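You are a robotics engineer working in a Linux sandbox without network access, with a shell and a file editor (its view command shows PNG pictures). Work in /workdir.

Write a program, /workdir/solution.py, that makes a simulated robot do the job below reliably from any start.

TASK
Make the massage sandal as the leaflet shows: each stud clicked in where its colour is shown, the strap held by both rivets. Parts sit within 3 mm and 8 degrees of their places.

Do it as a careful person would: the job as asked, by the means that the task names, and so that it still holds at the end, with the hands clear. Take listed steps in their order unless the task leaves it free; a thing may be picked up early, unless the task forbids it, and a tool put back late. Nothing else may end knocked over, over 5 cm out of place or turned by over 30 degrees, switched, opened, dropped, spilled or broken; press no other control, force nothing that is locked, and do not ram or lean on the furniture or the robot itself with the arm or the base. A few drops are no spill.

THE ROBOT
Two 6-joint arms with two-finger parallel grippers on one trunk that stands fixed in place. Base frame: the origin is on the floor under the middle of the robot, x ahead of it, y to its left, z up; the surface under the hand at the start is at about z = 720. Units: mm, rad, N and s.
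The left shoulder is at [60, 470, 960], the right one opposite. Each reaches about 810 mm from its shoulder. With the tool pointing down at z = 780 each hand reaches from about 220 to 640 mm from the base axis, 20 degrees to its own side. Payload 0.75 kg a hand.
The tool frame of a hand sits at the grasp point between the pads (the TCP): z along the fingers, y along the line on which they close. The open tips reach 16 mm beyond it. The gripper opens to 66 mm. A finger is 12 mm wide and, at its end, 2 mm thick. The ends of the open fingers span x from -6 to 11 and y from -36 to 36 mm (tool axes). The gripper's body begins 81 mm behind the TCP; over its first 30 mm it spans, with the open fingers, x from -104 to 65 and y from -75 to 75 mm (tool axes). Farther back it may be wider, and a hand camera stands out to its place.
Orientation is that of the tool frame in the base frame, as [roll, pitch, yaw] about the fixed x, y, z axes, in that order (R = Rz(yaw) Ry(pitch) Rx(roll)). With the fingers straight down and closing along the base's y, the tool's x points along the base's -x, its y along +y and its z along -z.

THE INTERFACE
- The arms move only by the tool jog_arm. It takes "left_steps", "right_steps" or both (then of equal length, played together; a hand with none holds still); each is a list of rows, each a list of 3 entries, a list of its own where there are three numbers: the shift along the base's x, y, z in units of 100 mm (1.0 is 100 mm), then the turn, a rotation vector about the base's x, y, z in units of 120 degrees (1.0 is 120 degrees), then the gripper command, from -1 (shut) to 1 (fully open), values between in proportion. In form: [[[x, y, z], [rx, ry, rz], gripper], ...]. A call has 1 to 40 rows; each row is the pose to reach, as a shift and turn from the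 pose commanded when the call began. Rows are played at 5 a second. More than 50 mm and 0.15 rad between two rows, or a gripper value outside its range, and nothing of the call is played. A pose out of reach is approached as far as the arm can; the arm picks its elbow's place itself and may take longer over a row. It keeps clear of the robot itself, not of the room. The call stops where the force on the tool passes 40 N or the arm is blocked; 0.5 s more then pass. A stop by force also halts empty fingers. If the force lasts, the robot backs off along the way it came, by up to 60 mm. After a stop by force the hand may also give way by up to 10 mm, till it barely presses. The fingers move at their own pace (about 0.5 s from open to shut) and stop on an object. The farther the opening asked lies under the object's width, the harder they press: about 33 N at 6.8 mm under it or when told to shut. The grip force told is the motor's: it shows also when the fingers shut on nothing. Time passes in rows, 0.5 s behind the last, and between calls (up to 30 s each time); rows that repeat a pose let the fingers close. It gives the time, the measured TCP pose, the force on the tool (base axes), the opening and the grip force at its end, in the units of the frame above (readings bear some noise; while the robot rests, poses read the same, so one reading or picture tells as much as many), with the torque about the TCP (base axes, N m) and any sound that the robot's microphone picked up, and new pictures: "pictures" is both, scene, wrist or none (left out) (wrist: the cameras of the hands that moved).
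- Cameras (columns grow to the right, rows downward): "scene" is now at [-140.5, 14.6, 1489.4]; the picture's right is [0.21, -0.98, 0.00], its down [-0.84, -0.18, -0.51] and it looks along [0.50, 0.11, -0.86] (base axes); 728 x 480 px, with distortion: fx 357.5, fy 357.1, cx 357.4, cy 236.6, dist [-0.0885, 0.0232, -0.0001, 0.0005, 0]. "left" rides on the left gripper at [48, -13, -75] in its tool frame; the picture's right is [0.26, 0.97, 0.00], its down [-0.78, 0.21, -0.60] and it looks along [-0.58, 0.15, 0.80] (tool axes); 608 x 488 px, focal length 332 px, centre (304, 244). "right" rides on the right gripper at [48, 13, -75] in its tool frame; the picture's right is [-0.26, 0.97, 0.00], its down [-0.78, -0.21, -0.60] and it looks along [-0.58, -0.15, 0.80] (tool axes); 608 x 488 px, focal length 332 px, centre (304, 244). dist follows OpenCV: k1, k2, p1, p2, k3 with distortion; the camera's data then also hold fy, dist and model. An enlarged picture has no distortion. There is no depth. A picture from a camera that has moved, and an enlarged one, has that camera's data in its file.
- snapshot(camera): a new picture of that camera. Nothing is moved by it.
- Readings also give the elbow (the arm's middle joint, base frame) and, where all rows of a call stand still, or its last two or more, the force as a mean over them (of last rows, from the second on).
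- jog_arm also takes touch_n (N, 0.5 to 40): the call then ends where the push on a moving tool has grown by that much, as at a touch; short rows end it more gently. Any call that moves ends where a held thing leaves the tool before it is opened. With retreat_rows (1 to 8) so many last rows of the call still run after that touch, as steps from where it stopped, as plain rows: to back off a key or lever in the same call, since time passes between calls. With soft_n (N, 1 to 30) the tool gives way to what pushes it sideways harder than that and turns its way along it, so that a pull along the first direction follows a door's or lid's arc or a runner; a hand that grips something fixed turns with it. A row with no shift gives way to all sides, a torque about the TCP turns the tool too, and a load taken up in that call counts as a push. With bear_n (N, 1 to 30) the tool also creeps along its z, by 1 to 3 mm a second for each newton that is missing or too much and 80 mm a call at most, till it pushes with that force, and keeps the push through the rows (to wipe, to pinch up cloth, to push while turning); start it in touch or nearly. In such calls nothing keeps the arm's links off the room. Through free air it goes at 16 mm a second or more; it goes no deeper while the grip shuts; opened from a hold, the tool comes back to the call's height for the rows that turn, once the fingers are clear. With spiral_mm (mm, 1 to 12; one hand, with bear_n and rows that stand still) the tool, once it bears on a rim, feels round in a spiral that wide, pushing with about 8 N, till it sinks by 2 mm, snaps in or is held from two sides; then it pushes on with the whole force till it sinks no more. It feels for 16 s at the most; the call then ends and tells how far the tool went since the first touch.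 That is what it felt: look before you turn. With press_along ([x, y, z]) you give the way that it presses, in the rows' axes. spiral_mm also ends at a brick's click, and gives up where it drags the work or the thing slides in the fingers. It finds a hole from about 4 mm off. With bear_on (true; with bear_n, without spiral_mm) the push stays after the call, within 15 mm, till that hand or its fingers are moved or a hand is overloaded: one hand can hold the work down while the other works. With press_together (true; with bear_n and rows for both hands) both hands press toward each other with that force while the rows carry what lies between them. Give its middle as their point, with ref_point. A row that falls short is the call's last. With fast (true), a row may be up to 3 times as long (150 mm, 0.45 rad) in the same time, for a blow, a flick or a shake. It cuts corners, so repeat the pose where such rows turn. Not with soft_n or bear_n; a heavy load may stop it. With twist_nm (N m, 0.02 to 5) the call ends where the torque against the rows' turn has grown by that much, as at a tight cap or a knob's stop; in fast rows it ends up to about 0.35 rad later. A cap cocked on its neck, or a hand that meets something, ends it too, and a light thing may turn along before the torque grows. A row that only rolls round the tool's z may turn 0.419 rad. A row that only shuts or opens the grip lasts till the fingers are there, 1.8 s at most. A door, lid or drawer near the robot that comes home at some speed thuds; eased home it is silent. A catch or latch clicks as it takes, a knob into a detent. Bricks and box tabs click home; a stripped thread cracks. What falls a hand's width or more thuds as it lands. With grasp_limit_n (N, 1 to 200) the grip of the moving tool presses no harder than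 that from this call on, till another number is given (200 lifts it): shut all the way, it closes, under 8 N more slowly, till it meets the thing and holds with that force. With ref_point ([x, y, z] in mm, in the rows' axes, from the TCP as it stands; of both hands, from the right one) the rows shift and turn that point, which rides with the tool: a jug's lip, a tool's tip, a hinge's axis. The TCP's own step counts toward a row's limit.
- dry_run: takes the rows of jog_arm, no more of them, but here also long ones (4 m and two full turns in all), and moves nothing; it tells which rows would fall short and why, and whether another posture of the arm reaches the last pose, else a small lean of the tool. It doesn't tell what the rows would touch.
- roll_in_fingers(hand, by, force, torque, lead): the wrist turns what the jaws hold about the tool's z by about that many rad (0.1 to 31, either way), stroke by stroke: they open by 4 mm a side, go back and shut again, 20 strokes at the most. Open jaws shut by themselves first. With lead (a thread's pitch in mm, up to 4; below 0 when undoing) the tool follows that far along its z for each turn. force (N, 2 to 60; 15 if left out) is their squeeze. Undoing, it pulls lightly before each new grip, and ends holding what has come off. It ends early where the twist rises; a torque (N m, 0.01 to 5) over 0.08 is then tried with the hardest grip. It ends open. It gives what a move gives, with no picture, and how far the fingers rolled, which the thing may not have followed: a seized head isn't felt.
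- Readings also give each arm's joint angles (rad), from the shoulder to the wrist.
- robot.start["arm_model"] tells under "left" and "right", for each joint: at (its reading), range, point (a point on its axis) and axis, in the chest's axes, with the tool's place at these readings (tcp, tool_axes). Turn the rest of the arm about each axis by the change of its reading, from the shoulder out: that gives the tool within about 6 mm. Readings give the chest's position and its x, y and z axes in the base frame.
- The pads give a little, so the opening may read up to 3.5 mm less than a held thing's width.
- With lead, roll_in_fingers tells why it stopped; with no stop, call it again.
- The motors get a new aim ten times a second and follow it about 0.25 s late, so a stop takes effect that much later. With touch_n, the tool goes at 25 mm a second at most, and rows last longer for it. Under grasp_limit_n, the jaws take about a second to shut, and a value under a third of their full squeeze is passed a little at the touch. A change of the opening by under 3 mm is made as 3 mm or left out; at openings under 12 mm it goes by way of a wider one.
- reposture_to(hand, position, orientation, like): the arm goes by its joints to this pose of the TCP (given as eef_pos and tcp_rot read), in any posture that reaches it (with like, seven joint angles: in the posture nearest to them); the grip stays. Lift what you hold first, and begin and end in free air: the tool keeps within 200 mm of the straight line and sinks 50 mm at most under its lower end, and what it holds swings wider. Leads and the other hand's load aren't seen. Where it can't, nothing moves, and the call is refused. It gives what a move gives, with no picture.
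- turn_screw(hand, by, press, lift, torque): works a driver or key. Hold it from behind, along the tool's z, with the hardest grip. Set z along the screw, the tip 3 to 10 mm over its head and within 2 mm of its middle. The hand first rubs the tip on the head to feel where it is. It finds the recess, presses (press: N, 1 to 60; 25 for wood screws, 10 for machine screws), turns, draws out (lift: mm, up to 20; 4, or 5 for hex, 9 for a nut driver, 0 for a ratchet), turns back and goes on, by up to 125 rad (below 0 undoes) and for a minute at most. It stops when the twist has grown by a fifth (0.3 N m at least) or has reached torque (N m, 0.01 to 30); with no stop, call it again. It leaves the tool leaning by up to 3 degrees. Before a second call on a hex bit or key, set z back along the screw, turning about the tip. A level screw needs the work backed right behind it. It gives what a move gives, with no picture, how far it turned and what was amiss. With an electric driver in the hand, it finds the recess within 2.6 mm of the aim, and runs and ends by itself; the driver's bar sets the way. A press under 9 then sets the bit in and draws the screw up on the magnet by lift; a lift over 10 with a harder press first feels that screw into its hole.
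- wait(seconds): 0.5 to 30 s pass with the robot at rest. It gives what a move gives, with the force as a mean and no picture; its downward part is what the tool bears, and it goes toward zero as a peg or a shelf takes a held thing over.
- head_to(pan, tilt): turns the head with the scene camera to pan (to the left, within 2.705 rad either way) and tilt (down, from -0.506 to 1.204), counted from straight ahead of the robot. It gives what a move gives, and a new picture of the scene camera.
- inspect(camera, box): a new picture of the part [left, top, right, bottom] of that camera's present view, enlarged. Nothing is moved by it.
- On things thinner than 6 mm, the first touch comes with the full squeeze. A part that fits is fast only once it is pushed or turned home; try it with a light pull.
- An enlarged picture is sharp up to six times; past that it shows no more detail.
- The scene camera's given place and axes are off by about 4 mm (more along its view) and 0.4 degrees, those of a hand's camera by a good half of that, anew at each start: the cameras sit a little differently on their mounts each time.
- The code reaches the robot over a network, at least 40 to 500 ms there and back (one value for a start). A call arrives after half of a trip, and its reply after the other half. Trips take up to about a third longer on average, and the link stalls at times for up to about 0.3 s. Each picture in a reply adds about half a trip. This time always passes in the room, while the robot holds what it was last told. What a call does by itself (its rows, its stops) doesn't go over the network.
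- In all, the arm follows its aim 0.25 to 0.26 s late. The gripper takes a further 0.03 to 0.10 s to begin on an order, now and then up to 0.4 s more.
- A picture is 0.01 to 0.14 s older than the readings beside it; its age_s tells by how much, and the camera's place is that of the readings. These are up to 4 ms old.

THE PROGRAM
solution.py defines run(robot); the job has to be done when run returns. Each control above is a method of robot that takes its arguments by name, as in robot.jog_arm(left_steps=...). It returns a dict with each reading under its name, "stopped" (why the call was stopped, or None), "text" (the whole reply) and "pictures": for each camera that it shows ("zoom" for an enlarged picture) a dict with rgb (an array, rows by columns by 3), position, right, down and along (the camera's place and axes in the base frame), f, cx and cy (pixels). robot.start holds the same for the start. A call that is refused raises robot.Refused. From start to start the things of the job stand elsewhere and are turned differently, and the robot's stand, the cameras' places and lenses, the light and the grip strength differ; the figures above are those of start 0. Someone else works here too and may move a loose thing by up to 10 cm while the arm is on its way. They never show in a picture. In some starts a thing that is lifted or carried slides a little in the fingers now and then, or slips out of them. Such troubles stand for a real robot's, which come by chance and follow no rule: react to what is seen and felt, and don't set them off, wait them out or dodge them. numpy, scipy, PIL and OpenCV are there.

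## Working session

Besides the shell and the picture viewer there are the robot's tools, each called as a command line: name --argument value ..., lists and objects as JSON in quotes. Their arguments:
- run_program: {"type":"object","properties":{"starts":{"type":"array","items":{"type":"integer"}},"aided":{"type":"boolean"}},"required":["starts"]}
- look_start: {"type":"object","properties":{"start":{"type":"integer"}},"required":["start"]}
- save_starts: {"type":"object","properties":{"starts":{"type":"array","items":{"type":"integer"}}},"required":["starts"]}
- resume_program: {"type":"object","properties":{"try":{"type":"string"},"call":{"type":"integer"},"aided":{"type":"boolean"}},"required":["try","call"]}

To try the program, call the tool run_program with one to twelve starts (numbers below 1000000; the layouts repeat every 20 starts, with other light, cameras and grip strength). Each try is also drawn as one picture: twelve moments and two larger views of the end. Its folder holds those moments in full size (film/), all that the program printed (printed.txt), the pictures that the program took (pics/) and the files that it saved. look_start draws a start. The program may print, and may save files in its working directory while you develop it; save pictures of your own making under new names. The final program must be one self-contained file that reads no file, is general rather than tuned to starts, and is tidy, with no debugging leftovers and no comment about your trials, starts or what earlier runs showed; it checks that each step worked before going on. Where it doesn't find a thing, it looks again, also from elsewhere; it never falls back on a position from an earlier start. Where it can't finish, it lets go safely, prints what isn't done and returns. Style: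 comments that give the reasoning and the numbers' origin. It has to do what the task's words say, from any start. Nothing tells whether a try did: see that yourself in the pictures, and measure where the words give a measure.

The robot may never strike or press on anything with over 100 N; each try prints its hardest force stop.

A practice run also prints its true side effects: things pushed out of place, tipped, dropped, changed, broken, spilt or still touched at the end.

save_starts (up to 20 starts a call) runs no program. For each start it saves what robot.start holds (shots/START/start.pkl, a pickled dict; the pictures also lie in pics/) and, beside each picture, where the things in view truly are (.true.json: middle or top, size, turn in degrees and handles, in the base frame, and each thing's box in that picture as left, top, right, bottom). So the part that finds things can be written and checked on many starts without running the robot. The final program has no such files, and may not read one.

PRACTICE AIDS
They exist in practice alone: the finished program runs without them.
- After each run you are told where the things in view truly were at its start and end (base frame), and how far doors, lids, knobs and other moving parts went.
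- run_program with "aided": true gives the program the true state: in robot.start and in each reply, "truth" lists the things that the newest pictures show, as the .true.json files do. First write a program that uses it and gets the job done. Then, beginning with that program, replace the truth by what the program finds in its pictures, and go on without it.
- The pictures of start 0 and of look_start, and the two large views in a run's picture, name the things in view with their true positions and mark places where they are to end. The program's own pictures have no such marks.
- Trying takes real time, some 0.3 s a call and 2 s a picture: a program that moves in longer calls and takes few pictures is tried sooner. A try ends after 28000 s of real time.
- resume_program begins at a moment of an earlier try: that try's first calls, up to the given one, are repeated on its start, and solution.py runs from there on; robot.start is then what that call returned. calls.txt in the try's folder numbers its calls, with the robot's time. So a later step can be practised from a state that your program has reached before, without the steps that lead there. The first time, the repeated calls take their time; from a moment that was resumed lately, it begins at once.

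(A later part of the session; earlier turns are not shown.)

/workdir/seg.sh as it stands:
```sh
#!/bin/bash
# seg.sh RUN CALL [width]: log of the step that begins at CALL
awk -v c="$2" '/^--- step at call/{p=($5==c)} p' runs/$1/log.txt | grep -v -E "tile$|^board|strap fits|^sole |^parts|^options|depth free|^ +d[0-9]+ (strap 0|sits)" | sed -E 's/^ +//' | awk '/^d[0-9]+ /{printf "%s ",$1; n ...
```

```bash
cd /workdir && sed -n 1,330p src/e_plan.py
```

```text
# ---------------------------------------------------------------- planning
HOVER = 45.0
DEAD_END = 20.0     # the cost of a place from which the strap cannot be set on the sole


class Ground:
    """What the hand must keep clear of: the chart of heights, grown sideways by margins."""

    MARGINS = (0, 2, 4, 8, 16)

    def __init__(self, heights, doubt):
        self.doubt, self.random = doubt, np.random.default_rng(doubt)
        self.charts = np.array([cv2.dilate(heights, cv2.getStructuringElement(cv2.MORPH_ELLIPSE, (m + 1, m + 1)))
                                for m in self.MARGINS])

    def gap(self, points, margin=4):
        return points[..., 2] - self.charts[(margin, *Chart.index(points))]

    def tightness(self, arm, position, axes, opening):
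        """0 if the hand has room to spare, 2 if it is tight, 6 if it may graze, else infinite.

        The tips may all but touch. Farther up, allowance is made for a hand that truly is
        2 or 3 mm lower and turned by 2 or 3 degrees."""
        points, far = hand_points(arm.side, round(opening))
        points, margin = position + points @ axes.T, (far > 20).astype(int) + (far > 60)
        for more, needed, tightness in ((0, 0.04 * far - 1, np.inf), (1, np.minimum(0.2 * far - 1.5, 2 + 0.035 * far), 6),
                                        (2, np.minimum(0.3 * far - 2, 3 + 0.055 * far), 2)):
            if np.any(self.gap(points, margin + more) < needed):
                return tightness
        return 0

    def cost(self, arm, position, axes, opening, tightest=2, force=5):
        """How awkward it is to come down to this pose, and to bear down there with this force."""
        slack = arm.slack(position, axes)
        if slack > 0:
            slack = min(slack, arm.slack(position + approach(axes) * HOVER, axes))
        if slack > 0 and position[0] < 400:
            # To bear down, the soft shoulder's aim has to lead by about 0.004 rad a newton.
            slack *= not arm.meets_plinth(arm.joints_for(position, axes) + np.eye(6)[1] * 0.004 * force, 12)
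        tightness = self.tightness(arm, position, axes, opening) if slack > 0 else np.inf
        if tightness > tightest:
            return np.inf
        # After failures chance has a say, so that the same way is not tried again and again.
        return 5 * max(0, 1 - slack / 0.35) ** 2 + tightness + min(self.doubt, 3) * self.random.random()

    def setting_cost(self, arm, seat, kind, azimuth, angle):
        """The same for pressing home a part that is held at this angle, and letting it go."""
        axes = lean(azimuth, angle)
        return self.cost(arm, seat - axes @ hold_point(angle), axes, 2 * SHAPES[kind].radius + 7, force=35)

    def hover(self, arm, position, axes, opening):
        """A place over this pose where the hand is safe before its camera has told where it truly is."""
        position = position + approach(axes) * HOVER
        return position + UP * max(0, 14 - self.gap(position + arm.bulk(opening) @ axes.T).min())


def approach(axes):
    """The way to a place from which the hand comes down, for each mm of height.

    From straight above, the camera of a leaning hand would have the goal at its picture's edge."""
    way = UP - axes[:, 2]
    return way / way[2]


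def hold_angle(axes, axis):
    """The angle from the fingers to the stem, above 0 toward the camera's side."""
    return np.arctan2(axes[:, 0] @ axis, axes[:, 2] @ axis)


def hold_point(angle):
    """Where in the tool frame the head's underside should be at this hold angle."""
    axis = np.array([np.sin(angle), 0, np.cos(angle)])
    if abs(angle) > 1.0:        # only to lay it down anew: the head's middle 3.5 mm within the pads
        return TIP - UP * 3.5 + axis * Shape.wall / 2
    # The pads cover the head's side, but end 2.8 mm short of its underside, so that
    # they are clear of the sole when the stud is home.
    share = np.clip(angle / 0.87, -1, 1)
    return TIP + [TIP_HALF * share, 0, 0] + axis * (2.8 + TIP_HALF * (1 - abs(share)) * abs(axis[0]))


def lowest_tip(position, axes):
    """The height of the fingertips' lower corner at this pose of the tool."""
    return position[2] + axes[2] @ TIP - TIP_HALF * abs(axes[2, 0])


def held_to_set_in(arm):
    """Whether the hand holds its part by the head, with the stem free and about ahead."""
    axis = arm.load[1][:, 2]
    covered = (TIP - arm.load[0]) @ axis + TIP_HALF * abs(axis[0])      # of the stem, by the fingers
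    return axis[2] > 0.45 and abs(axis[1]) < 0.12 and arm.width > 2 * PIN + 2 and covered < 0.3 * SHAPES[arm.kind].stem


# How to grip a part: the tool's axes, the part's origin in the tool frame, the width
# between the pads when they hold it, and their opening before that.
Grasp = collections.namedtuple('Grasp', 'cost arm axes point width opening', defaults=(None,) * 5)


def cheapest(options, nothing=Grasp(np.inf)):
    """The option whose first entry, its cost, is least."""
    return min(options, key=lambda option: option[0], default=nothing)


# A hold on the strap: its pose in the tool frame, and its width between the pads.
Hold = collections.namedtuple('Hold', 'cost load width')


def arch_hold(side, tilt):
    """The jaws are on the two edges of the arch's top.

    Nearly upright, the hand's camera sees most of both seams, and the studs before and behind."""
    axes = ry(np.arctan(SLOPE)) @ lean(side * np.pi / 2, tilt)
    top = arch(np.mean(BAND), np.array([np.pi / 2]), 2)[0]
    return Hold(4 * abs(tilt - 0.12), ((3, 0, 1) - axes.T @ top, axes.T), np.ptp(BAND))


def foot_hold(v, end, side, tilt):
    """The jaws are across one end of a foot. So a toppled strap can be swung up."""
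    axes = lean(np.pi * (end * side > 0), tilt * side)
    return Hold(5, (TIP - UP * 8 - axes.T @ (24 + 27 * end, v, FOOT / 2), axes.T), 2 * FOOT_HALF)


def tool_for(pose, load):
    """The tool's pose at which a thing that is held like load has this pose."""
    axes = pose[1] @ load[1].T
    return pose[0] - axes @ load[0], axes


STRAP_HOLDS = [arch_hold(side, tilt) for side in (1, -1) for tilt in (-0.3, -0.1, 0.1, 0.3, 0.5)]
RESCUE_HOLDS = ([arch_hold(side, tilt) for side in (1, -1) for tilt in (-0.8, -0.55, 0.8)]
                + [foot_hold(*way) for way in itertools.product((39, -39), (1, -1), (1, -1), (0.65, 0.9, 1.15, 2.0, 2.3))])
AZIMUTHS = np.radians(np.arange(0, 360, 15))
# The hand's body touches the table beyond about -42 and 54 degrees. A stud that lies
# flat is thus picked at one end of this range and set in at the other.
TILTS = np.radians([-40, -30, -20, -10, 0, 10, 20, 30, 40, 50])
HOLD_RANGE = np.radians([-44, 56])


def hemmed_holes(world, arms):
    """The open holes where a hand with a stud that lay flat will lack room once the other studs are in."""
    ground = Ground(world.heights(['strap', *world.parts], STUDS), 0)
    return {k for k in set(STUDS) - world.filled
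            if all(ground.setting_cost(arm, world.on_sole(HOLES[k]), KINDS[k], azimuth, 0.94 * TILTS[-1]) > 3
                   for arm in arms for azimuth in AZIMUTHS)}


class Planner:
    """Chooses arms, grasps, holes and places by trying all and adding up their awkwardness."""

    def __init__(self, world, arms, without, doubt):
        self.world, self.arms = world, arms
        self.ground = Ground(world.heights(without), doubt)
        self.known = {}

    def feasible(self, centre, grasps, tightest=2, extra=0):
        """Those of these grasps that an arm can reach on a part at this place, each with its whole cost."""
        for grasp, arm in itertools.product(grasps, self.arms):
            if norm((centre - arm.shoulder)[:2]) < 760:
                position = centre - grasp.axes @ grasp.point
                cost = self.ground.cost(arm, position, grasp.axes, grasp.opening, tightest)
                if cost < np.inf:
                    cost += 4 * sum(norm(place - position) < 15 and norm(turn_vector(axes.T @ grasp.axes)) < 0.25
                                    for place, axes in self.world.missed)
                    yield grasp._replace(cost=grasp.cost + cost + extra, arm=arm)

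    def grasps(self, part, tilts=TILTS):
        """All ways to grip a part across its head with level jaws."""
        azimuths = AZIMUTHS if abs(part.axis[2]) > 0.95 else azimuth_of(part.axis) + np.array([0, np.pi])
        width, found = 2 * part.shape.radius, []
        for azimuth, tilt in itertools.product(azimuths, tilts):
            axes = lean(azimuth, tilt)
            point = hold_point(hold_angle(axes, part.axis))
            # On a small head that lies flat, the tips' lower corner meets the board first.
            point -= axes[2] * max(0, part.level - lowest_tip(part.centre - axes @ point, axes))
            found.append(Grasp(0.3 * abs(tilt), None, axes, point, width, width + 13))
        return self.feasible(part.centre, found)

    def cramped_grasps(self, part):
        """Ways to grip a part that lies close to something: by head or stem with the jaws
        rolled about it, askew, or from end to end. They open less, and serve only to lay it elsewhere."""
        shape, axis = part.shape, part.axis
        azimuths = AZIMUTHS if abs(axis[2]) > 0.95 else azimuth_of(axis) + np.array([0, np.pi])
        head, points = -axis * shape.wall / 2, np.concatenate(shape.at(np.zeros(3), axis))
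        holds = [(1 + 4 * abs(roll), turn(axis * roll) @ heading(azimuth + np.pi / 2), middle, width)
                 for azimuth in azimuths for roll in (0, 0.2, -0.2, 0.4, -0.4)[:1 if abs(axis[2]) > 0.95 else 5]
                 for middle, width in ((head, 2 * shape.radius), (axis * 0.75 * shape.stem, 2 * PIN))]
        # From end to end the pads touch its two outermost points, which may be 4 mm off their middle.
        for side, skew in itertools.product((1, -1), (0, 0.2, -0.2, 0.4, -0.4)) if abs(axis[2]) < 0.5 else ():
            jaws = side * rz(skew) @ axis
            along = points @ jaws
            middle = (points[along < along.min() + 0.1].mean(0) + points[along > along.max() - 0.1].mean(0)) / 2
            holds += [(2 + 3 * abs(skew) + 0.5 * abs(off), jaws, middle + np.cross(UP, jaws) * off, round(np.ptp(along)))
                      for off in (0, 2, -2, 4, -4)]
        # A stem that slopes down passes under a finger, so the jaws may then be right across it.
        skews = np.arange(0.3, 1.6 if axis[2] < -0.4 else 1.0, 0.3) if abs(axis[2]) < 0.7 else ()
        for azimuth, side, skew in itertools.product(azimuths, (1, -1), skews):
            jaws = heading(azimuth + np.pi / 2 + side * skew)
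            holds.append((2.5 + 3 * min(skew, 1), jaws, head, round(np.ptp(shape.at(part.centre, axis)[0] @ jaws))))
        found = []
        for (cost, jaws, middle, width), tilt, (depth, play) in itertools.product(holds, TILTS, ((3, 10), (2, 6))):
            axes = lean(azimuth_of(jaws) - np.pi / 2, tilt)
            axes = turn_onto(axes[:, 1], jaws) @ axes
            # The fingers widen by 20 degrees; on the stem they must lean away from the head by as much.
            if width > 2 * PIN or abs(hold_angle(axes, axis)) > 1.88:
                found.append(Grasp(cost + 0.3 * abs(tilt) + (10 - play) / 2, None, axes,
                                   TIP - UP * depth - axes.T @ middle, width, width + play))
        # From afar it may seem some mm nearer to its neighbour than it is.
        away = max(CIRCLE, key=lambda way: self.ground.gap(part.centre + way * 8 + CIRCLE * 14, 0).clip(max=0).sum())
        return [grasp for shift in (0, 1.5, 3, 5, 8)[:3 + self.ground.doubt]
                for grasp in self.feasible(part.centre + away * shift, found, 6, 2.5 * shift)]

    def setting(self, arm, kind, angle):
        """The best way to set in a stud that is held at this angle: cost, hole and azimuth."""
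        key = arm.name, kind, round(angle, 2)
            world, best = self.world, (np.inf, None, None)
            for k in world.open_holes(kind) if HOLD_RANGE[0] < angle < HOLD_RANGE[1] else ():
                seat = world.on_sole(world.seat(k))
                own, other = (norm((seat - arm.shoulder * (1, s, 1))[:2]) for s in (1, -1))
                # Far holes come first, while no stud stands before them; each arm keeps to
                # its end. Past 15 degrees the camera sees the stem under the head, while below
                # -8 the head hides both stem and hole.
                extra = (0.01 * (world.sole[0][0] + 120 - seat[0]) + 0.003 * (own - other + 400) - 4 * (k in world.hemmed)
                         + 4 * max(0, 0.3 - angle) + 14 * (angle < -0.15) + 3 * max(0, angle - 0.7))
                if within(world.on_board(rectangle(*np.outer(BOARD_HALF, (-1, 1)))), seat) < 0:
                    extra += 6      # pressing here would tip the sole over the board's edge
                for azimuth in AZIMUTHS:
                    best = cheapest([best, (self.ground.setting_cost(arm, seat, kind, azimuth, angle) + extra, k, azimuth)])
            self.known[key] = best

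    def direct(self, part, tilts=TILTS):
        """The best grasp after which the part can be set in at once. It ends up a little straighter than planned."""
        return cheapest(g._replace(cost=g.cost + self.setting(g.arm, part.kind, 0.94 * hold_angle(g.axes, part.axis))[0])
                        for g in self.grasps(part, tilts))

    def places(self, kind):
        """Free places on the board and ways to lie there that allow a direct grasp, best first."""
            grid = box(np.arange(-100, 101, 25), np.arange(-275, 276, 25), (BOARD,)).reshape(9, -1, 3)
            costs, parts = np.full((*grid.shape[:2], 12), np.inf), {}
            for cell in np.ndindex(costs.shape):
                spot = self.world.on_board(grid[cell[:2]])
                if self.ground.gap(spot + CIRCLE * 10).min() > -1:
                    parts[cell] = Part(kind, spot, -UP, BOARD).rest(heading(AZIMUTHS[2 * cell[2]]), BOARD)
                    costs[cell] = self.direct(parts[cell], TILTS[[0, -1]]).cost
            # It lands up to 10 mm off and may roll, so the places round should do too, and the edge be far.
            bad = np.pad(np.isinf(costs), 1, constant_values=True)[..., 1:-1] * 1.0
            costs += bad[2:, 1:-1] + bad[:-2, 1:-1] + bad[1:-1, 2:] + bad[1:-1, :-2]
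            costs += np.maximum(70 - (BOARD_HALF - np.abs(grid[..., :2])).min(2, keepdims=True), 0) / 30
            self.known[kind] = sorted(((costs[cell], part) for cell, part in parts.items() if costs[cell] < np.inf),
                                      key=lambda option: option[0])
        return self.known[kind]

    def laying(self, arm, kind, point, axis, opening, origin):
        """The best way to lay down a part that is held so and lay like origin: cost and the tool's pose."""
        shape, leans = SHAPES[kind], []
        for tilt in TILTS:
            along = lean(0, tilt) @ axis
            # Let go from 30 degrees it still falls onto its side, more surely if its stem is the lower end.
            # Once its middle of mass is beyond the head's wall, it rolls onto its dome instead.
            rolls = along[2] * shape.radius > shape.wall - 0.42 * shape.height
            if -0.55 < along[2] < 0.5:
                leans.append((max(-4 * along[2], 8 * along[2]) + 7 * rolls + 0.3 * abs(tilt), tilt, along))
        best = (np.inf, None, None)
        for extra, tilt, along in sorted(leans, key=lambda option: option[0])[:2]:
            height = BOARD + shape.rest_height(along)
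            for later, part in self.places(kind):
                if later + extra > best[0]:
                    break
                axes = lean(azimuth_of(part.axis) - azimuth_of(along), tilt)
                position = np.r_[part.centre[:2], height] - axes @ point
                way = norm(part.centre - origin.centre)
                cost = later + extra + 0.004 * way + 6 * (way < 20 and part.axis @ origin.axis > 0.95)
                best = cheapest([best, (cost + self.ground.cost(arm, position + UP * 2, axes, opening), position, axes)])
        return best

    def relay(self, part):
        """The best grasp after which the part can be laid down better."""
        best = Grasp(np.inf)
        for grasps in (self.grasps, self.cramped_grasps):
            tried = set()
            for g in sorted(grasps(part), key=lambda g: g.cost):
                axis = g.axes.T @ part.axis
                key = g.arm, g.width, *np.round(axis, 1)
                if key not in tried and g.cost < best.cost:
                    tried.add(key)
                    cost = self.laying(g.arm, part.kind, g.point, axis, g.opening, part)[0]
                    best = cheapest([best, g._replace(cost=g.cost + cost)])
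            if best.cost < 11 and not self.ground.doubt:
                break
        return best

    def strap_cost(self, arm, pose, load):
        return self.ground.cost(arm, *tool_for(pose, load), FULL_OPENING, force=20)

    def strap_aside(self, arm, load):
        """The best place to set the strap down out of the way, and take it from later: cost and pose."""
        world, best = self.world, (np.inf, None)
        if 'aside' not in self.known:
            # The table beside the board's ends is bare. It ends 35 mm before the board does.
            spots = world.on_board(box((-65, -25, 15, 60), (-500, -450, -400, 400, 450, 500), (TABLE,)))
            if world.studs_in() or self.ground.doubt > 1:       # on the board it can pass from arm to arm
                spots = np.r_[spots, world.on_board(box(range(-85, 90, 34), range(-135, 140, 30), (BOARD,)))]
            things = np.array([part.middle for part in world.parts] + [world.sole[0]])
            # From 15 degrees it falls onto its pegs. One that is upside down gets only as far as its edge.
            stances = [(extra, ry(pitch), -min(piece.at(0, ry(pitch))[:, 2].min() for piece in STRAP))
                       for extra, pitch in ((0, 0), (4, 0.25), (4, -0.25), (15, np.pi / 2))]
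            self.known['aside'] = sorted((
                (extra + 6 * np.exp(-norm(things - spot) / 90).sum() + 0.003 * norm(spot - world.sole[0]), spot[2], yaw,
                 (spot + UP * lift - rz(yaw) @ axes @ STRAP_MIDDLE * (1, 1, 0), rz(yaw) @ axes))
                for spot in spots if self.ground.gap(spot + CIRCLE * 45).min() > -1
                for yaw in AZIMUTHS[::2] for extra, axes, lift in stances), key=lambda option: option[0])
        for cost, level, yaw, pose in self.known['aside']:
            if cost < best[0]:
                cost += self.strap_cost(arm, pose, load)
            if cost < best[0] and world.studs_in():
                upright = np.r_[pose[0][:2], level + PEG], rz(yaw)
                cost += min(self.strap_grasp(upright, False)[0], DEAD_END) if pose[1][2, 2] > 0.5 else DEAD_END
            best = cheapest([best, (cost, pose)])
        return best

    def strap_grasp(self, pose, aside):
        """The best hold on the strap, to set it aside or on the sole: cost, arm and hold."""
        best = (np.inf, None, None)
        for hold, arm in itertools.product(STRAP_HOLDS + RESCUE_HOLDS * aside, self.arms):
            cost = hold.cost + self.strap_cost(arm, pose, hold.load)
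            if cost < best[0]:
                cost += self.strap_aside(arm, hold.load)[0] if aside else self.strap_cost(arm, self.world.sole, hold.load)
```

```bash
cd /workdir && cat src/d_world.py
```

```text
# ---------------------------------------------------------------- what is where
class Chart:
    """A grid over the table, seen from above; rows run along x."""

    corner, cell, shape = np.array([120.0, -900.0]), 2.0, (380, 900)
    points = np.stack(np.meshgrid(corner[0] + cell * np.arange(shape[0]),
                                  corner[1] + cell * np.arange(shape[1]), indexing='ij'), -1)

    @classmethod
    def index(cls, points):
        cells = np.clip(np.rint((points[..., :2] - cls.corner) / cls.cell), 0, np.array(cls.shape) - 1).astype(int)
        return cells[..., 0], cells[..., 1]

    @classmethod
    def fill(cls, image, polygon, value):
        corners = (polygon[:, 1::-1] - cls.corner[::-1]) / cls.cell
        return cv2.fillPoly(image, [np.int32(corners * 16)], float(value), shift=4)

    @classmethod
    def of(cls, view, image, z):
        """An image of the view's size, laid out on the grid as if all in it were at height z."""
        pixels = view.project(np.dstack([cls.points, np.full(cls.shape, z)]))
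        return view.sample(pixels, image) * view.inside(pixels)

    @classmethod
    def best_fit(cls, image, polygons, yaws, allowed):
        """Where a pattern of (polygon, weight) agrees best with the image: score, place and yaw."""
        best = (-np.inf,)
        reach = int(max(norm(polygon[:, :2]).max() for polygon, _ in polygons) / cls.cell) + 1
        padded = np.pad(image, reach).astype(np.float32)
        for yaw in yaws:
            pattern = np.zeros((2 * reach + 1,) * 2, np.float32)
            for polygon, weight in polygons:
                cv2.fillPoly(pattern, [np.int32(((polygon @ rz(yaw).T)[:, 1::-1] / cls.cell + reach) * 16)],
                             float(weight), shift=4)
            score = np.where(allowed, cv2.matchTemplate(padded, pattern, cv2.TM_CCORR), -np.inf)
            cell = np.unravel_index(score.argmax(), cls.shape)
            best = max(best, (score[cell] / pattern.clip(0).sum(), cls.points[cell], yaw), key=lambda b: b[0])
        return best


def plan_of(points):
    """The convex outline of points as seen from above."""
    return points[cv2.convexHull(points[:, :2].astype(np.float32), returnPoints=False)[:, 0]]


def rectangle(xs, ys):
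    return plan_of(box(xs, ys, (0,)))


def within(polygon, point):
    """How far a point lies inside a polygon, seen from above (outside: below 0)."""
    return cv2.pointPolygonTest(polygon[:, :2].astype(np.float32), (float(point[0]), float(point[1])), True)


class Part:
    """A stud or rivet. The scene camera tells on which ray it is, a hand camera how it rests."""

    def __init__(self, kind, middle, ray, level):
        self.kind, self.middle, self.ray, self.level = kind, middle, ray, level
        self.centre = self.axis = None
        self.failures = 0

    @property
    def shape(self):
        return SHAPES[self.kind]

    def rest(self, axis, level, sunk=0.0):
        """Moves the head's middle along the ray to the height that this way of resting gives."""
        inward = axis * self.shape.height * 0.45
        z = level + self.shape.rest_height(axis) - sunk - inward[2]
        self.middle = self.middle + self.ray * (z - self.middle[2]) / self.ray[2]
        self.centre, self.axis, self.level = self.middle + inward, axis, level
        return self

    def solids(self):
        if self.axis is None:       # it may stand or lie, with its stem any way
            return [self.middle + CIRCLE * (self.shape.radius + 6) + UP * 12]
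        return self.shape.at(self.centre, self.axis)


# Three enlarged pictures show the board and the table round it: their middles and the y that each is for.
TILES = [(np.array([30, y, BOARD]), low, high) for y, low, high in ((-300, -640, -150), (0, -150, 150), (300, 150, 640))]


class World:
    """The kit as the scene camera sees it."""

    def __init__(self, link):
        self.link = link
        self.board = self.sole = self.strap = None      # poses: place and axes
        self.parts = []                                 # the loose ones
        self.filled, self.clicked = set(), set()        # numbers of holes
        self.hemmed = set()                             # those that are better filled early
        self.strap_seated = False
        self.stranded = False                           # no way was found to bring the next thing to its place
        self.missed = []                                # the tool's poses at grips that failed
        self.pan = self.wide = None                     # of the head, and its whole view
        self.nearer = np.zeros(3)                       # how far the scene camera is off its given place

    # -------------------------------------------------------- the model
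    def on_board(self, points):
        return self.board[0] + points @ self.board[1].T

    def on_sole(self, points):
        return self.sole[0] + points @ self.sole[1].T

    @staticmethod
    def seat(k):
        """Where the head's underside rests at hole k, in the sole frame."""
        return HOLES[k] + UP * (FOOT if k in RIVETS else 0)

    def seated_part(self, k):
        return Part(KINDS[k], self.on_sole(self.seat(k) + UP * 5), -UP, SOLE).rest(
            -UP, self.on_sole(self.seat(k))[2], SHAPES[KINDS[k]].stem)

    def studs_in(self):
        return set(STUDS) <= self.clicked

    def open_holes(self, kind=None):
        return [k for k in (*STUDS, *RIVETS) if k not in self.filled and kind in (None, KINDS[k])]

    def marks(self):
        """What a picture of the sole shows: rows for match_spots and pieces for trace."""
        rows, pieces = [], []
        for k, kind in enumerate(KINDS):
            if k in self.filled:
                shape = SHAPES[kind]
                rows.append((*self.seat(k) + UP * shape.height * 0.46, shape.radius * 1.03,
                             COLOURS.index(kind.replace('brass', 'yellow'))))
                lift = 0 if k in self.clicked else 1
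                pieces.append(Piece(shape.at(self.seat(k) + UP * lift, -UP)[0], kind))
            elif k in STUDS or not self.strap_seated:
                rows.append((*HOLES[k], HOLE_RADII[k], 0))
                pieces.append(self.rim(k))
            elif k in RIVETS:
                pieces.append(self.rim(k))
        return np.array(rows), pieces + [Piece(piece.points, None) for piece in STRAP[:16]] * self.strap_seated

    def rim(self, k):
        """The rim of hole k, or of the hole in the lug over it."""
        if k in RIVETS and self.strap_seated:
            return Piece(self.seat(k) + CIRCLE * LUG_HOLE, 'dark', solid=False)
        return Piece(HOLES[k] + CIRCLE * HOLE_RADII[k], 'dark', solid=False)

    def level_under(self, point, ray, on_wood):
        """What a part on this ray rests on. Its middle is some 7 mm over the board or the table."""
        if on_wood:
            return SOLE if within(self.on_sole(SOLE_EDGE), point) > -12 else RACK
        point = point + ray * ((BOARD + TABLE) / 2 + 7 - point[2]) / ray[2]
        return BOARD if np.all(np.abs((point - self.board[0]) @ self.board[1])[:2] < BOARD_HALF + 3) else TABLE

    def on_the_brink(self, part):
        """Whether a part lies so near the board's front edge that it could roll off to the floor at any time."""
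        return (part.level == BOARD and (part.axis is None or abs(part.axis[2]) < 0.5)
                and (part.middle - self.board[0]) @ self.board[1][:, 0] < 10 - BOARD_HALF[0])

    def heights(self, without=(), later=()):
        """A chart of the tops of all things but those named or given, and of studs in the holes to be filled later."""
        chart = np.full(Chart.shape, TABLE, np.float32)
        for xs, ys, height in CLUTTER:
            Chart.fill(chart, self.on_board(rectangle(xs, ys)), TABLE + height)
        chart[Chart.points[..., 0] < PLINTH_FRONT] = PLINTH_TOP
        for part in self.parts:     # where a part lies, there is no clutter
            Chart.fill(chart, part.middle + CIRCLE * 30, TABLE)
        Chart.fill(chart, self.on_board(rectangle(*np.outer(BOARD_HALF, (-1, 1)))), BOARD)
        solids = [self.on_board(rack) for rack in RACKS]
        solids += [points for part in self.parts if part not in without for points in part.solids()]
        if 'sole' not in without:
            Chart.fill(chart, self.on_sole(SOLE_EDGE), SOLE)
            solids += [self.seated_part(k).solids()[0] for k in {*self.filled, *later} if k not in without]
        if self.strap is not None and 'strap' not in without and not (self.strap_seated and 'sole' in without):
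            solids += [piece.at(*self.strap) for piece in STRAP]
        for points in sorted(solids, key=lambda points: points[:, 2].max()):
            top = Chart.fill(np.zeros_like(chart), plan_of(points), points[:, 2].max())
            np.maximum(chart, top, out=chart)
        return chart

    # -------------------------------------------------------- looking
    def aim_head(self, pan):
        """At this tilt the board, 0.95 m off, is in the middle of the picture."""
        if pan != self.pan:
            self.pan, self.wide = pan, View(self.link.call('head_to', pan=pan, tilt=0.8)['pictures']['scene'])

    def zoom(self, point, width):
        reply = self.link.call('inspect', camera='scene', box=self.wide.zoom_box(point, width))
        return View(reply['pictures']['zoom'], -self.nearer)

    def survey(self, doubt=0):
        """Finds everything anew. The arms must be out of the way."""
        view = self.zoom(np.array([450.0, 0, BOARD]) if self.board is None else self.board[0] + UP * BOARD, 1300)
        self.find_board(view)
        tiles = [self.zoom(self.on_board(middle), 600) for middle, _, _ in TILES]
        self.fit_board(tiles[::2], [view, *tiles])
        self.find_sole(view)
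        self.strap_seated = bool(self.filled & set(RIVETS)) or self.studs_in() and self.strap_sits()
        if self.strap_seated:
            self.strap = self.sole
        else:
            self.find_strap(view, doubt)
        self.find_parts(tiles)

    def find_board(self, view):
        """By its two wooden racks and its wooden margin, with grey round them."""
        half = np.outer(BOARD_HALF, (-1, 1))
        pattern = [(rectangle(*half) - (15, 0, 0), 0.7), (rectangle(*half * 0.97) - (15, 0, 0), 0)]
        for rack in RACKS:
            middle = rack.mean(0)
            pattern += [(middle + (plan_of(rack) - middle) * 1.45, -0.8), (plan_of(rack) - (7, 0, 0), 0),
                        (plan_of(rack), 1)]
        score, place, yaw = Chart.best_fit(Chart.of(view, view.mask('wood'), RACK), pattern,
                                           np.radians(np.arange(-8, 8.1, 1)), Chart.points[..., 0] < 600)
        if score < 0.3:
            raise Failed('the board is not in sight')
        self.board = np.r_[place, 0], rz(yaw)

    def fit_board(self, ends, views):
        """More exactly by the free holes of the racks. Their spacing also tells the camera's true distance."""
        seen = [view.on_level(spot[:2], RACK) for view in ends for spot in find_holes(view, 15) if spot[2] < 6]
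        seen, middle = np.reshape(seen, (-1, 1, 3)), self.board[0] + UP * RACK
        spots, holes = np.nonzero(norm(seen - self.on_board(RACK_HOLES)) < 12)

        def residuals(x):
            position, axes = shifted(self.board, self.board[0], x[:6])
            return (position + RACK_HOLES[holes] @ axes.T * (1 + x[6]) - seen[spots, 0])[:, :2].ravel() / 0.5

        x, _ = solve(residuals, np.zeros(7), np.array([3, 3, 1e-3, 1e-6, 1e-6, 0.01, 0.01]))
        self.board, step = shifted(self.board, self.board[0], x[:6]), (middle - views[0].origin) * x[6]
        self.nearer = self.nearer + step
        for view in views:
            view.origin = view.origin + step
        log('board', len(spots), self.board[0], np.degrees(azimuth_of(self.board[1][:, 0])), self.nearer, np.abs(_).max(initial=0) / 2)  #DEV

    def find_sole(self, view):
        """By its outline, and then exactly by its holes and studs."""
        wood = view.mask('wood').astype(np.uint8)
        for rack in RACKS:
            Hull(view, self.on_board(rack)).paint(wood, value=0)
        pattern = [(SOLE_EDGE * (1.15, 1.4, 0), -0.7), (SOLE_EDGE * (1.04, 1.12, 0), 0), (SOLE_EDGE, 1)]
        chart, near = Chart.of(view, wood, SOLE - 10), norm(Chart.points - self.board[0][:2]) < 260
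        score, place, yaw = Chart.best_fit(chart, pattern, np.radians(np.arange(0, 180, 6)), near)
        if score < 0.25:
            raise Failed('the sole is not in sight')
        # The outline does not tell heel from toe for sure; the holes do.
        self.fit_sole(np.zeros(3), np.r_[place, SOLE], (yaw, yaw + np.pi), 12, 5)

    def fit_sole(self, local, point, yaws, leeway, least):
        """By at least so many marks, given how it may be turned and, within leeway, where one of its points is."""
        poses = [(point - rz(yaw) @ local, rz(yaw)) for yaw in yaws]
        middle = np.mean([position for position, _ in poses], 0)
        view = self.zoom(middle, 400)
        spots = find_spots(view, 2 * int(6 * view.scale(middle)) + 1)
        spots = spots[norm(view.on_level(spots[:, :2], SOLE) - middle) < 160]
        pose, seen = max((match_spots(view, spots, self.marks()[0], pose, point, (leeway, leeway, 1, 0.02, 0.03, 0.1))
                          for pose in poses), key=lambda match: len(match[1]))
        log('sole', len(seen), len(spots), pose[0], np.degrees(turn_vector(pose[1])), truth(self.link, 'sole', middle))  #DEV
        if len(seen) < least:
            dump('nosole', view, dots=spots)  #DEV
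            raise Failed('the holes of the sole are not in sight')
        self.sole = view.on_level(view.project(pose[0]), SOLE), rz(azimuth_of(pose[1][:, 0]))

    def strap_sits(self):
        """Whether the strap's outline is just where it is with all pegs in their holes."""
        view = self.zoom(self.on_sole(STRAP_MIDDLE), 220)
        pose, shown, good = trace([view], STRAP, self.sole, self.on_sole(STRAP_MIDDLE), (3, 3, 1, 0.04, 0.04, 0.04),
                                  reaches=(3, 2, 1))
        # Its distance is told too poorly to count. A peg beside its hole shows at least 4 mm off.
        off = norm(view.project(pose[0] + HOLES[PEGS] @ pose[1].T) - view.project(self.on_sole(HOLES[PEGS])))
        off = off.max() / view.scale(pose[0])
        dump('sits %.2f %.1f' % (good.sum() / shown.sum(), off), view)  #DEV
        return bool(good.sum() > 0.3 * shown.sum() and off < 3)

    def find_strap(self, wide, doubt=0):
        """Tries the darkest places of its size in turn, beginning where it last was."""
        allowed = Chart.fill(np.zeros(Chart.shape, np.float32), self.on_board(rectangle((-165, 200), (-620, 620))), 1)
        for xs, ys, _ in CLUTTER:
            Chart.fill(allowed, self.on_board(rectangle(xs, ys)), 0)
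        board = self.on_board(box(range(-120, 121, 20), range(-300, 301, 20), (BOARD,)))
        grey = np.median(wide.sample(wide.project(board)[None]).max(2))
        dark = cv2.GaussianBlur(Chart.of(wide, darkness(wide, grey), BOARD + 25) * allowed, (0, 0), 20 / Chart.cell)
        if self.strap is not None:
            dark[norm(Chart.points - self.strap[0][:2]) < 80] *= 2
        for _ in range(3):
            middle = np.r_[Chart.points[np.unravel_index(dark.argmax(), Chart.shape)], BOARD + 25]
            dark[norm(Chart.points - middle[:2]) < 70] = 0
            view = self.zoom(middle, 320)
            # Upright, its true pose scores over 1 and a wrong one about 0. With no seam in sight,
            # a toppled pose scores about 0.7 even if it is wrong, so that is tried last.
            # While things go wrong, the bar between the two is moved to and fro.
            bar = (0.6, 0.6, 0.1, 0.9)[doubt % 4]
            score, pose = search_strap(view, darkness(view, grey), middle, self.strap, False)
            if score < bar:
                score, pose = max((score, pose), search_strap(view, darkness(view, grey), middle, self.strap, True),
                                  key=lambda found: found[0])
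            dump('strap %.2f' % score, view, [p.at(*pose) for p in STRAP[-4:]])  #DEV
            if score > min(bar, 0.4):
                self.strap = self.dropped(view, *pose)
                log('strap', self.strap[0] + self.strap[1] @ [22.2, 0, 26], np.degrees(turn_vector(self.strap[1])), truth(self.link, 'strap', middle))  #DEV
                return
        self.strap = None

    def dropped(self, view, position, axes):
        """The strap's size tells its distance less well than the height of what it rests on does."""
        ground, middle = self.heights(['strap', *self.parts]), position + axes @ STRAP_MIDDLE
        points = np.concatenate([piece.at(position, axes) for piece in STRAP])
        for z in np.arange(SOLE + 80, TABLE, -0.5):
            shift = view.on_level(view.project(middle), z) - middle
            if np.any(points[:, 2] + shift[2] < ground[Chart.index(points + shift)] - 1.5):
                break
        return position + shift, axes

    def find_parts(self, tiles):
        """Finds the loose studs and rivets, and those that stand in the sole."""
        found = []
        for view, (middle, low, high) in zip(tiles, TILES):
            scale = view.scale(self.on_board(middle))
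            for colour in ('red', 'yellow', 'blue'):
                for blob in find_blobs(view, colour, scale):
                    local = (view.on_level(blob.middle, BOARD + 10) - self.board[0]) @ self.board[1]
                    if low <= local[1] < high and -190 < local[0] < 300:
                        found.append((blob, blob.kind(colour), local))
            dump('tile', view, dots=[(*b.middle, 14) for b, _, _ in found if b.view is view])  #DEV
        # The arch may hide a rivet from here. The hand that presses it home checks that it stands.
        filled, loose = self.clicked | (self.filled & set(RIVETS)), []
        for blob, kind, local in found:
            view, shape = blob.view, SHAPES[kind]
            holes = {k for k in self.filled if TINTS[KINDS[k]] == TINTS[kind] and norm(
                view.on_level(blob.middle, SOLE + self.seat(k)[2] + 6)[:2] - self.on_sole(HOLES[k])[:2]) < 8}
            if holes:
                filled |= holes
                continue
            low = view.on_level(blob.middle, BOARD + 9)
            rack_top = view.on_level(blob.middle, RACK + 6)
            if within(self.on_sole(SOLE_EDGE), low) > -3:
                level = SOLE
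            elif (norm(self.on_board(RACK_HOLES)[:, :2] - rack_top[:2]).min() < 9
                  or max(within(plan_of(self.on_board(rack)), low) for rack in RACKS) > 0):
                level = RACK
            else:
                level = self.level_under(low, view.ray(blob.middle), False)
            middle = view.on_level(blob.middle, level + 9)
            # Clutter has these colours too, but seldom a stud's outline, and it lies off the board.
            likeness = max(blob.overlap(shape, blob.align(shape, axis, view.depth(middle), 40), axis)
                           for axis in resting_axes()[:26:2])
            doubt = 1 - likeness + np.maximum(np.abs(local[:2]) - BOARD_HALF, 0).max() / 600
            # What is known of a part holds as long as it has not moved.
            same = [part for part in self.parts if TINTS[part.kind] == TINTS[kind]
                    and norm(view.project(part.middle) - blob.middle) < 2 * blob.scale]
            loose.append((doubt, same[0] if same else Part(kind, middle, view.ray(blob.middle), level)))
        loose = [part for doubt, part in sorted(loose, key=lambda p: p[0]) if doubt < 0.62]
        self.filled, self.parts = filled, []
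        for kinds in (('red',), ('blue',), ('yellow', 'brass')):
            self.parts += [part for part in loose if part.kind in kinds][:sum(len(self.open_holes(k)) for k in kinds)]
        log('parts', [(p.kind[:2], *p.middle.astype(int).tolist()) for p in self.parts], 'filled', self.filled)  #DEV


def darkness(view, grey):
    """From 0 to 1: how much darker than the board's grey each place is. The strap is half as bright."""
    return np.clip((0.85 - cv2.GaussianBlur(view.rgb.max(2), (0, 0), 0.8) / grey) / 0.3, 0, 1)


def search_strap(view, dark, middle, known, toppled):
    """The strap within 45 mm of this place: how well its outline and seams fit, and its pose."""
    scale = 0.7 if toppled else 1.2     # px a mm in the search
    shrink, reach, size = scale / view.scale(middle), int(45 * scale), int(85 * scale)
    corner = np.rint(view.project(middle) * shrink).astype(int) - size
    to_seams = cv2.distanceTransform(1 - ridges(view, view.scale(middle)), cv2.DIST_L2, 3) / view.scale(middle)
    image = cv2.resize(np.dstack([dark, np.exp(-(to_seams / 2) ** 2)]), None, fx=shrink, fy=shrink, interpolation=cv2.INTER_AREA)
    image = cv2.warpAffine(np.float32(image), np.c_[np.eye(2), reach - corner], (2 * (reach + size) + 1,) * 2)

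    def fit(axes):
        """How well, at its best place, the strap at these axes stands out dark with bright seams; and that pose."""
        position = middle - axes @ STRAP_MIDDLE
        shape, seams = np.zeros((2, 2 * size + 1, 2 * size + 1), np.float32)
        for piece in STRAP:
            pixels = view.project(piece.at(position, axes)) * shrink - corner
            cv2.fillConvexPoly(shape, cv2.convexHull(np.int32(pixels * 16)), 1, shift=4)
        pixels = view.project(position + STITCHES.reshape(-1, 3)[facing(view, (position, axes))] @ axes.T) * shrink - corner
        seams[tuple(np.rint(pixels).astype(int).T[::-1])] = 12 * scale ** 2     # a stitch counts as 12 square mm
        score = cv2.matchTemplate(image, np.dstack([shape - cv2.GaussianBlur(shape, (0, 0), 5 * scale) * 0.85, seams]), cv2.TM_CCORR)
        shift = (np.array(np.unravel_index(score.argmax(), score.shape))[::-1] - reach) / shrink
        return (score.max() - 0.06 * shape.sum() - 0.3 * seams.sum(),
                position + view.on_level(view.project(middle) + shift, middle[2]) - middle, axes)

    def best(fits, count):
        """Front and back look much alike, so the best fits of several sorts are kept."""
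        kept = []
        for found in sorted(fits, key=lambda found: -found[0]):
            if len(kept) < count and all(norm(turn_vector(found[2].T @ other[2])) > 0.5 for other in kept):
                kept.append(found)
        return kept

    def on_seams(pose, pivot, spread):
        """The pose that lays its stitches on the seams, and by how much those found outweigh those missed."""
        stitches = STITCHES.reshape(-1, 3)[facing(view, pose)]

        def residuals(x):
            position, axes = shifted(pose, pivot, x)
            return map_coordinates(to_seams, view.project(position + stitches @ axes.T).T[::-1], order=1, cval=9) / 0.4

        x, misses = solve(residuals, np.zeros(6), spread * min(1, 0.01 + (len(stitches) / 50) ** 2))
        return shifted(pose, pivot, x), (misses < 1.5).sum() - 0.6 * len(misses)

    def refine(pose):
        """The seams tell upright from toppled, and the lugs front from back."""
        pivot = pose[0] + pose[1] @ STRAP_MIDDLE
        spread = np.array((4, 4, 4, 0.1, 0.1, 0.1) if toppled else (4, 4, 1, 0.04, 0.04, 0.08))
        pose = pose if toppled else on_seams(pose, pivot, spread)[0]
        for reaches in ((5, 3), (3, 2, 1))[not toppled:]:
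            pose = trace([view], STRAP, pose, pivot, spread, reaches=reaches)[0]
        pose, stitches = on_seams(pose, pivot, spread)
        pose, shown, good = trace([view], STRAP, pose, pivot, spread / 5, reaches=(2, 1))
        return good.sum() / max(shown.sum(), 1) + stitches / 40 + (good - 0.3 * shown)[LUGS].sum() / 60, *pose

    def around(axes, step):
        return [turn(d) @ axes for d in np.r_[np.eye(3), -np.eye(3)] * step]

    # It rests on its pegs, or else on either edge, either side or its top.
    stances = [ry(1.5), ry(-1.25), turn((1.5, 0, 0)), turn((-1.5, 0, 0)), ry(2.95)] if toppled else [np.eye(3)]
    fits = [fit(rz(yaw) @ axes) for yaw in np.radians(np.arange(0, 360, 10)) for axes in stances]
    for step in (0.25, 0.15, 0.1) if toppled else ():       # it may be propped on something
        fits = [best([found, *map(fit, around(found[2], step))], 1)[0] for found in best(fits, 16)]
    poses = [found[1:] for found in best(fits, 8 if toppled else 3)]
    if known is not None and (known[1][2, 2] < 0.85) == toppled and norm(known[0] + known[1] @ STRAP_MIDDLE - middle) < 55:
        poses.append(known)
    fits = [refine(pose) for pose in poses]
    for count in (4, 2) if toppled else ():                 # shadows mislead the first search, but not the edges
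        fits += [refine((position + (axes - other) @ STRAP_MIDDLE, other))
                 for _, position, axes in best(fits, count) for other in around(axes, 0.25)]
    log('   strap fits', [(round(float(f[0]), 2), *np.degrees(turn_vector(f[2])).astype(int).tolist()) for f in best(fits, 4)])  #DEV
    score, *pose = max(best(fits, 1)[0], refine(best(fits, 1)[0][1:]), key=lambda found: found[0])
    return score, pose
```

```bash
cd /workdir && python3 sm.py 075_start5033 | cut -c1-1800; ./seg.sh 075_start5033 204 240 | head -24; ./seg.sh 075_start5033 715 240 | head; ls runs/075_start5033 | grep -v '^d\|^ck' | head -20; ls runs/075_start5033/film
```

```text
== runs/075_start5033
@0 r bl(426,-406,745) a20 felt SET2 silent | @74 r re(530,-391,739) a20 felt SET3 | @116 strap r lay | @142 tow+++ | @171 r bl(353,-20,736) a100 lay | @204 r bl(462,-186,736) a50 FAILED it is not where it was | @217 r bl(408,-194,736) a50 SET9 | @260 r re(424,13,745) a20 SET7 try1 | @314 r ye(502,-498,738) a-90 lay | @338 r ye(462,-237,738) a50 SET1 silent | @379 PRESSED 1 True 0 ([300.0, -153.0, 756.0], -45.0, 0) | @406 r ye(316,84,738) a120 lay | @432 r ye(406,-213,738) a50 SET8 | @471 r ye(444,-492,739) a135 w5.56 lay | @502 r ye(482,-296,738) a50 SET6 | @543 r ye(527,18,738) a120 w5.56 lay | @569 r ye(432,-211,738) a50 SET4 | @609 r re(497,97,739) a40 SET0 | @648 l bl(461,106,736) a-80 lay | @673 r bl(319,-82,736) a50 SET2 | @715 FAILED no part that is still needed can be taken | (x12) | @860 FAILED no part that is still needed can be taken END ['1 blue part(s) not clicked in', '2 brass part(s) not clicked in'
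--- step at call 204 t 440.9 cpu 27.73
d69 strap [349.4, -698.3, 752.0] [1.04, -0.15, -2.38] ([342.0, -701.0, 753.0], -3.0, 0)
arrived right [-0.5, 2.58, 2.47] [-0.09, -0.1, -0.35]
kinds [('blue', 0.43)] blue
d73 examine blue 0.43 [462.8, -186.2, 736.5] [-0.01, 1.0, -0.0] 730.0 seen-off [-0.4, -12.4, -2.0] ([457.0, -193.0, 736.0], 178.0, 90)
hemmed {0, 9}
PICK right blue [462.8, -186.2, 736.5] [-0.01, 1.0, -0.0] tool [-0.01, 0.64, -0.77] angle 50.0 width 13.0 26.0
arrived right [-1.23, -1.03, 0.07] [0.11, -0.16, 0.51]
d74 d75 part [-66.5, -6.3, -7.3] [-0.36, 0.93, 0.02] [13.0, 27.0] [13.0, 27.0]
FAILED it is not where it was
--- step at call 715 t 1528.8 cpu 165.37
d255 strap [349.4, -698.2, 752.0] [1.1, -0.04, -2.37] ([342.0, -701.0, 753.0], -3.0, 0)
hemmed set()
FAILED no part that is still needed can be taken
calls.txt
film
film.png
joints.txt
log.txt
pics
printed.txt
solution.py
00_0s.png
01_55s.png
02_116s.png
03_206s.png
04_328s.png
05_522s.png
06_729s.png
07_959s.png
08_1182s.png
09_1457s.png
10_1661s.png
11_1818s.png
```

```bash
cd /workdir && ./seg.sh 075_start5033 0 200 | tail -42; grep -n "^parts\|^sole \|--- step" runs/075_start5033/log.txt | head -24 | cut -c1-420
```

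```text
d16 examine blue 0.51 [461.9, 106.6, 736.5] [0.65, -0.76, -0.0] 730.0 seen-off [-2.8, 5.8, -2.7] ([454.0, 106.0, 736.0], 42.0, 90)
hemmed set()
PICK right blue [426.2, -406.9, 745.0] [-0.0, -0.0, -1.0] tool [-0.09, 0.33, -0.94] angle 20.0 width 13.0 26.0
arrived right [0.46, 2.24, 0.03] [0.13, 0.4, 0.36]
d17 part [-11.6, -2.2, 2.2] [-0.07, 0.19, -0.98] [78.0, 0.0] [70.0, 0.0]
miss [0.02, 0.4, -0.03] [1.7, -0.6, 1.4]
d18 part [0.2, 3.6, -2.1] [-0.02, 0.0, -1.0] [68.0, 11.0] [68.0, 0.0]
ease [1.68, -0.44, 0.14] [-0.1, 11.7, -4.9, 1.1, -5.3, -2.6] [-1.6, 0.0, 1.4]
ease [0.23, 0.1, 0.15] [0.3, 10.4, -0.0, 3.1, -1.7, -3.1] [-1.6, -0.8, 1.0]
d19 part [0.82, 0.64, 0.08] [-0.03, 0.02, -1.0] [67.0, 13.0] [67.0, 0.0]
grip miss [-0.23, -0.8, 0.16] False
squeeze 3 12.2
squeeze 10 11.9
squeeze 200 11.6
[shut] 117.2 [426.0, -408.1, 765.6] F [-2.4, 0.0, 0.4] w 11.6  
d20 held [5.7, 0.4, 19.8] 20.32 -0.01 [49.0, 14.0] [47.0, 9.0] 2
USE blue 20.32 1.78 2 1.57
arrived right [0.39, 0.36, 1.57] [0.31, -0.08, 0.37]
spots 8 [1, 4, 3, 14, 11, 15, 7, 13]
d21 sole [-3.9, -7.3, 0.7] [-2.6, 6.7, 2.4] 134 134.0
miss [-1.92, 0.08, -1.08] [-5.2, -2.1, 1.3]
d22 held [5.8, 0.1, 19.8] 20.62 -0.01 [50.0, 14.0] [47.0, 14.0] 1
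d23 sole [-3.5, -0.8, 2.8] [0.19, 0.18, 0.1] 169 169.0
d24 tip [5.7, 0.7, 11.0] [0.0, -0.01, -1.0] hole [30.0] [-0.01, -0.07, 0.1]
ease [-3.9, -1.8, -1.9] [-0.2, 3.7, 2.5, -1.1, -2.5, -0.7] [0.7, -0.1, 1.1]
d25 held [5.9, -0.1, 19.8] 20.4 -0.02 [51.0, 14.0] [46.0, 14.0] 1
d26 sole [-1.19, -0.08, 1.23] [0.07, 0.01, 0.09] 110 110.0
d27 tip [-2.47, -1.71, 0.91] [0.0, -0.0, -1.0] hole [10.0] [0.03, -0.02, -0.0]
ease [-0.23, 1.04, -0.47] [-2.9, 0.0, 0.0, 13.9, -9.4, -13.1] [-2.8, 0.5, 0.9]
ease [-0.62, -1.67, -1.38] [-1.25, 0.0, 0.0, -2.34, 0.53, 0.1] [-6.0, -1.7, 0.2]
ease [0.59, -1.1, -0.26] [-1.2, 0.0, 0.0, 11.0, -2.6, -7.8] [-6.2, -1.2, 1.6]
ease [1.13, -0.18, -0.06] [0.7, 5.9, 0.0, 5.4, -3.6, -3.5] [-5.4, -0.9, 3.4]
[stroke 2.1 [ 1.1 -0.2]] 142.2 [526.9, -240.8, 781.5] F [-5.4, -0.9, 3.4] w 11.6  
[bear 4.2] 144.6 [525.9, -240.6, 779.4] F [-5.5, -2.7, 6.9] w 11.6  
[felt 5.7 [-0.4 -0.1]] 162.5 [524.8, -241.0, 777.8] F [-1.7, -3.2, 6.7] w 11.6  
d28 held [4.9, -0.1, 20.2] 26.83 -0.02 [49.0, 18.0] [38.0, 18.0] 15
CHECKED blue 5.69 0.11 -0.13
[press 7] 165.3 [524.7, -241.0, 777.8] F [-0.1, -2.2, 18.2] w 11.6  
[press 14] 167.5 [523.9, -237.8, 770.2] F [0.8, 0.7, 19.2] w 11.6  
[press 21] 169.6 [524.0, -237.4, 769.6] F [-2.0, -1.2, 28.3] w 11.6  
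[let off] 171.8 [523.8, -237.2, 769.1] F [8.5, 1.7, 5.8] w 11.6  
SET blue 2 False attempt 0 ([729.0, -252.0, 727.0], 4.0, 90)
1:--- step at call 0 t 0.0 cpu 0.74
5:sole 16 16 [562.0, -165.3, 754.0] [2.4, 5.1, 51.5] ([552.0, -169.0, 742.0], 51.0, 6)
12:parts [('re', 535, -394, 739), ('re', 502, 97, 739), ('re', 422, 13, 754), ('bl', 354, -16, 739), ('bl', 456, 110, 739), ('bl', 423, -404, 754), ('ye', 497, -494, 738), ('ye', 527, 24, 739), ('ye', 447, -487, 739), ('ye', 321, 85, 739), ('br', 399, -377, 739), ('br', 326, -493, 739)] filled set()
119:--- step at call 74 t 175.8 cpu 6.58
121:sole 14 16 [562.3, -165.4, 753.9] [2.4, 5.0, 51.7] ([553.0, -169.0, 742.0], 52.0, 6)
128:parts [('re', 530, -391, 744), ('re', 497, 97, 744), ('re', 424, 13, 750), ('bl', 458, 110, 736), ('bl', 356, -16, 736), ('ye', 528, 24, 738), ('ye', 498, -494, 738), ('ye', 447, -488, 738), ('ye', 322, 85, 738), ('br', 401, -378, 736), ('br', 328, -495, 736)] filled set()
189:--- step at call 116 t 251.0 cpu 9.59
191:sole 14 16 [562.1, -166.0, 754.0] [2.9, 5.3, 59.1] ([552.0, -170.0, 742.0], 59.0, 6)
198:parts [('re', 497, 97, 744), ('re', 424, 13, 750), ('bl', 458, 110, 736), ('bl', 356, -16, 736), ('ye', 528, 24, 738), ('ye', 498, -494, 738), ('ye', 447, -488, 738), ('ye', 322, 85, 738), ('br', 401, -378, 736), ('br', 328, -495, 736)] filled {3}
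199:sole cost [77.2]
224:--- step at call 142 t 311.9 cpu 13.37
226:sole 14 16 [562.1, -166.0, 754.0] [2.9, 5.3, 59.1] ([552.0, -170.0, 742.0], 59.0, 6)
233:parts [('re', 497, 97, 744), ('re', 424, 13, 750), ('bl', 458, 110, 736), ('bl', 356, -16, 736), ('ye', 528, 24, 738), ('ye', 498, -494, 738), ('ye', 447, -488, 738), ('ye', 322, 85, 738), ('br', 401, -378, 736), ('br', 328, -495, 736)] filled {3}
234:sole cost [77.2]
253:sole 10 13 [531.9, -125.2, 753.6] [0.4, 0.7, 38.9] ([522.0, -128.0, 743.0], 39.0, 1)
256:sole 10 12 [525.7, -114.9, 753.3] [0.5, 1.1, 33.4] ([515.0, -117.0, 743.0], 33.0, 2)
259:sole 10 15 [453.3, -116.8, 754.1] [0.6, 0.0, 33.2] ([444.0, -119.0, 743.0], 33.0, 1)
262:sole 11 14 [384.4, -122.5, 754.0] [0.5, 0.1, 33.0] ([376.0, -125.0, 743.0], 33.0, 1)
264:--- step at call 171 t 363.6 cpu 16.69
266:sole 16 20 [383.4, -122.3, 754.0] [0.1, -0.3, 33.0] ([375.0, -125.0, 742.0], 33.0, 0)
273:parts [('re', 497, 97, 744), ('re', 424, 13, 750), ('bl', 356, -16, 736), ('bl', 458, 110, 736), ('ye', 528, 24, 738), ('ye', 498, -494, 738), ('ye', 447, -488, 738), ('ye', 322, 85, 738), ('br', 401, -378, 736), ('br', 328, -495, 736)] filled {3}
274:sole cost [1.13]
307:--- step at call 204 t 440.9 cpu 27.73
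309:sole 16 20 [383.4, -122.3, 754.0] [0.1, -0.3, 33.0] ([375.0, -125.0, 742.0], 33.0, 0)
```

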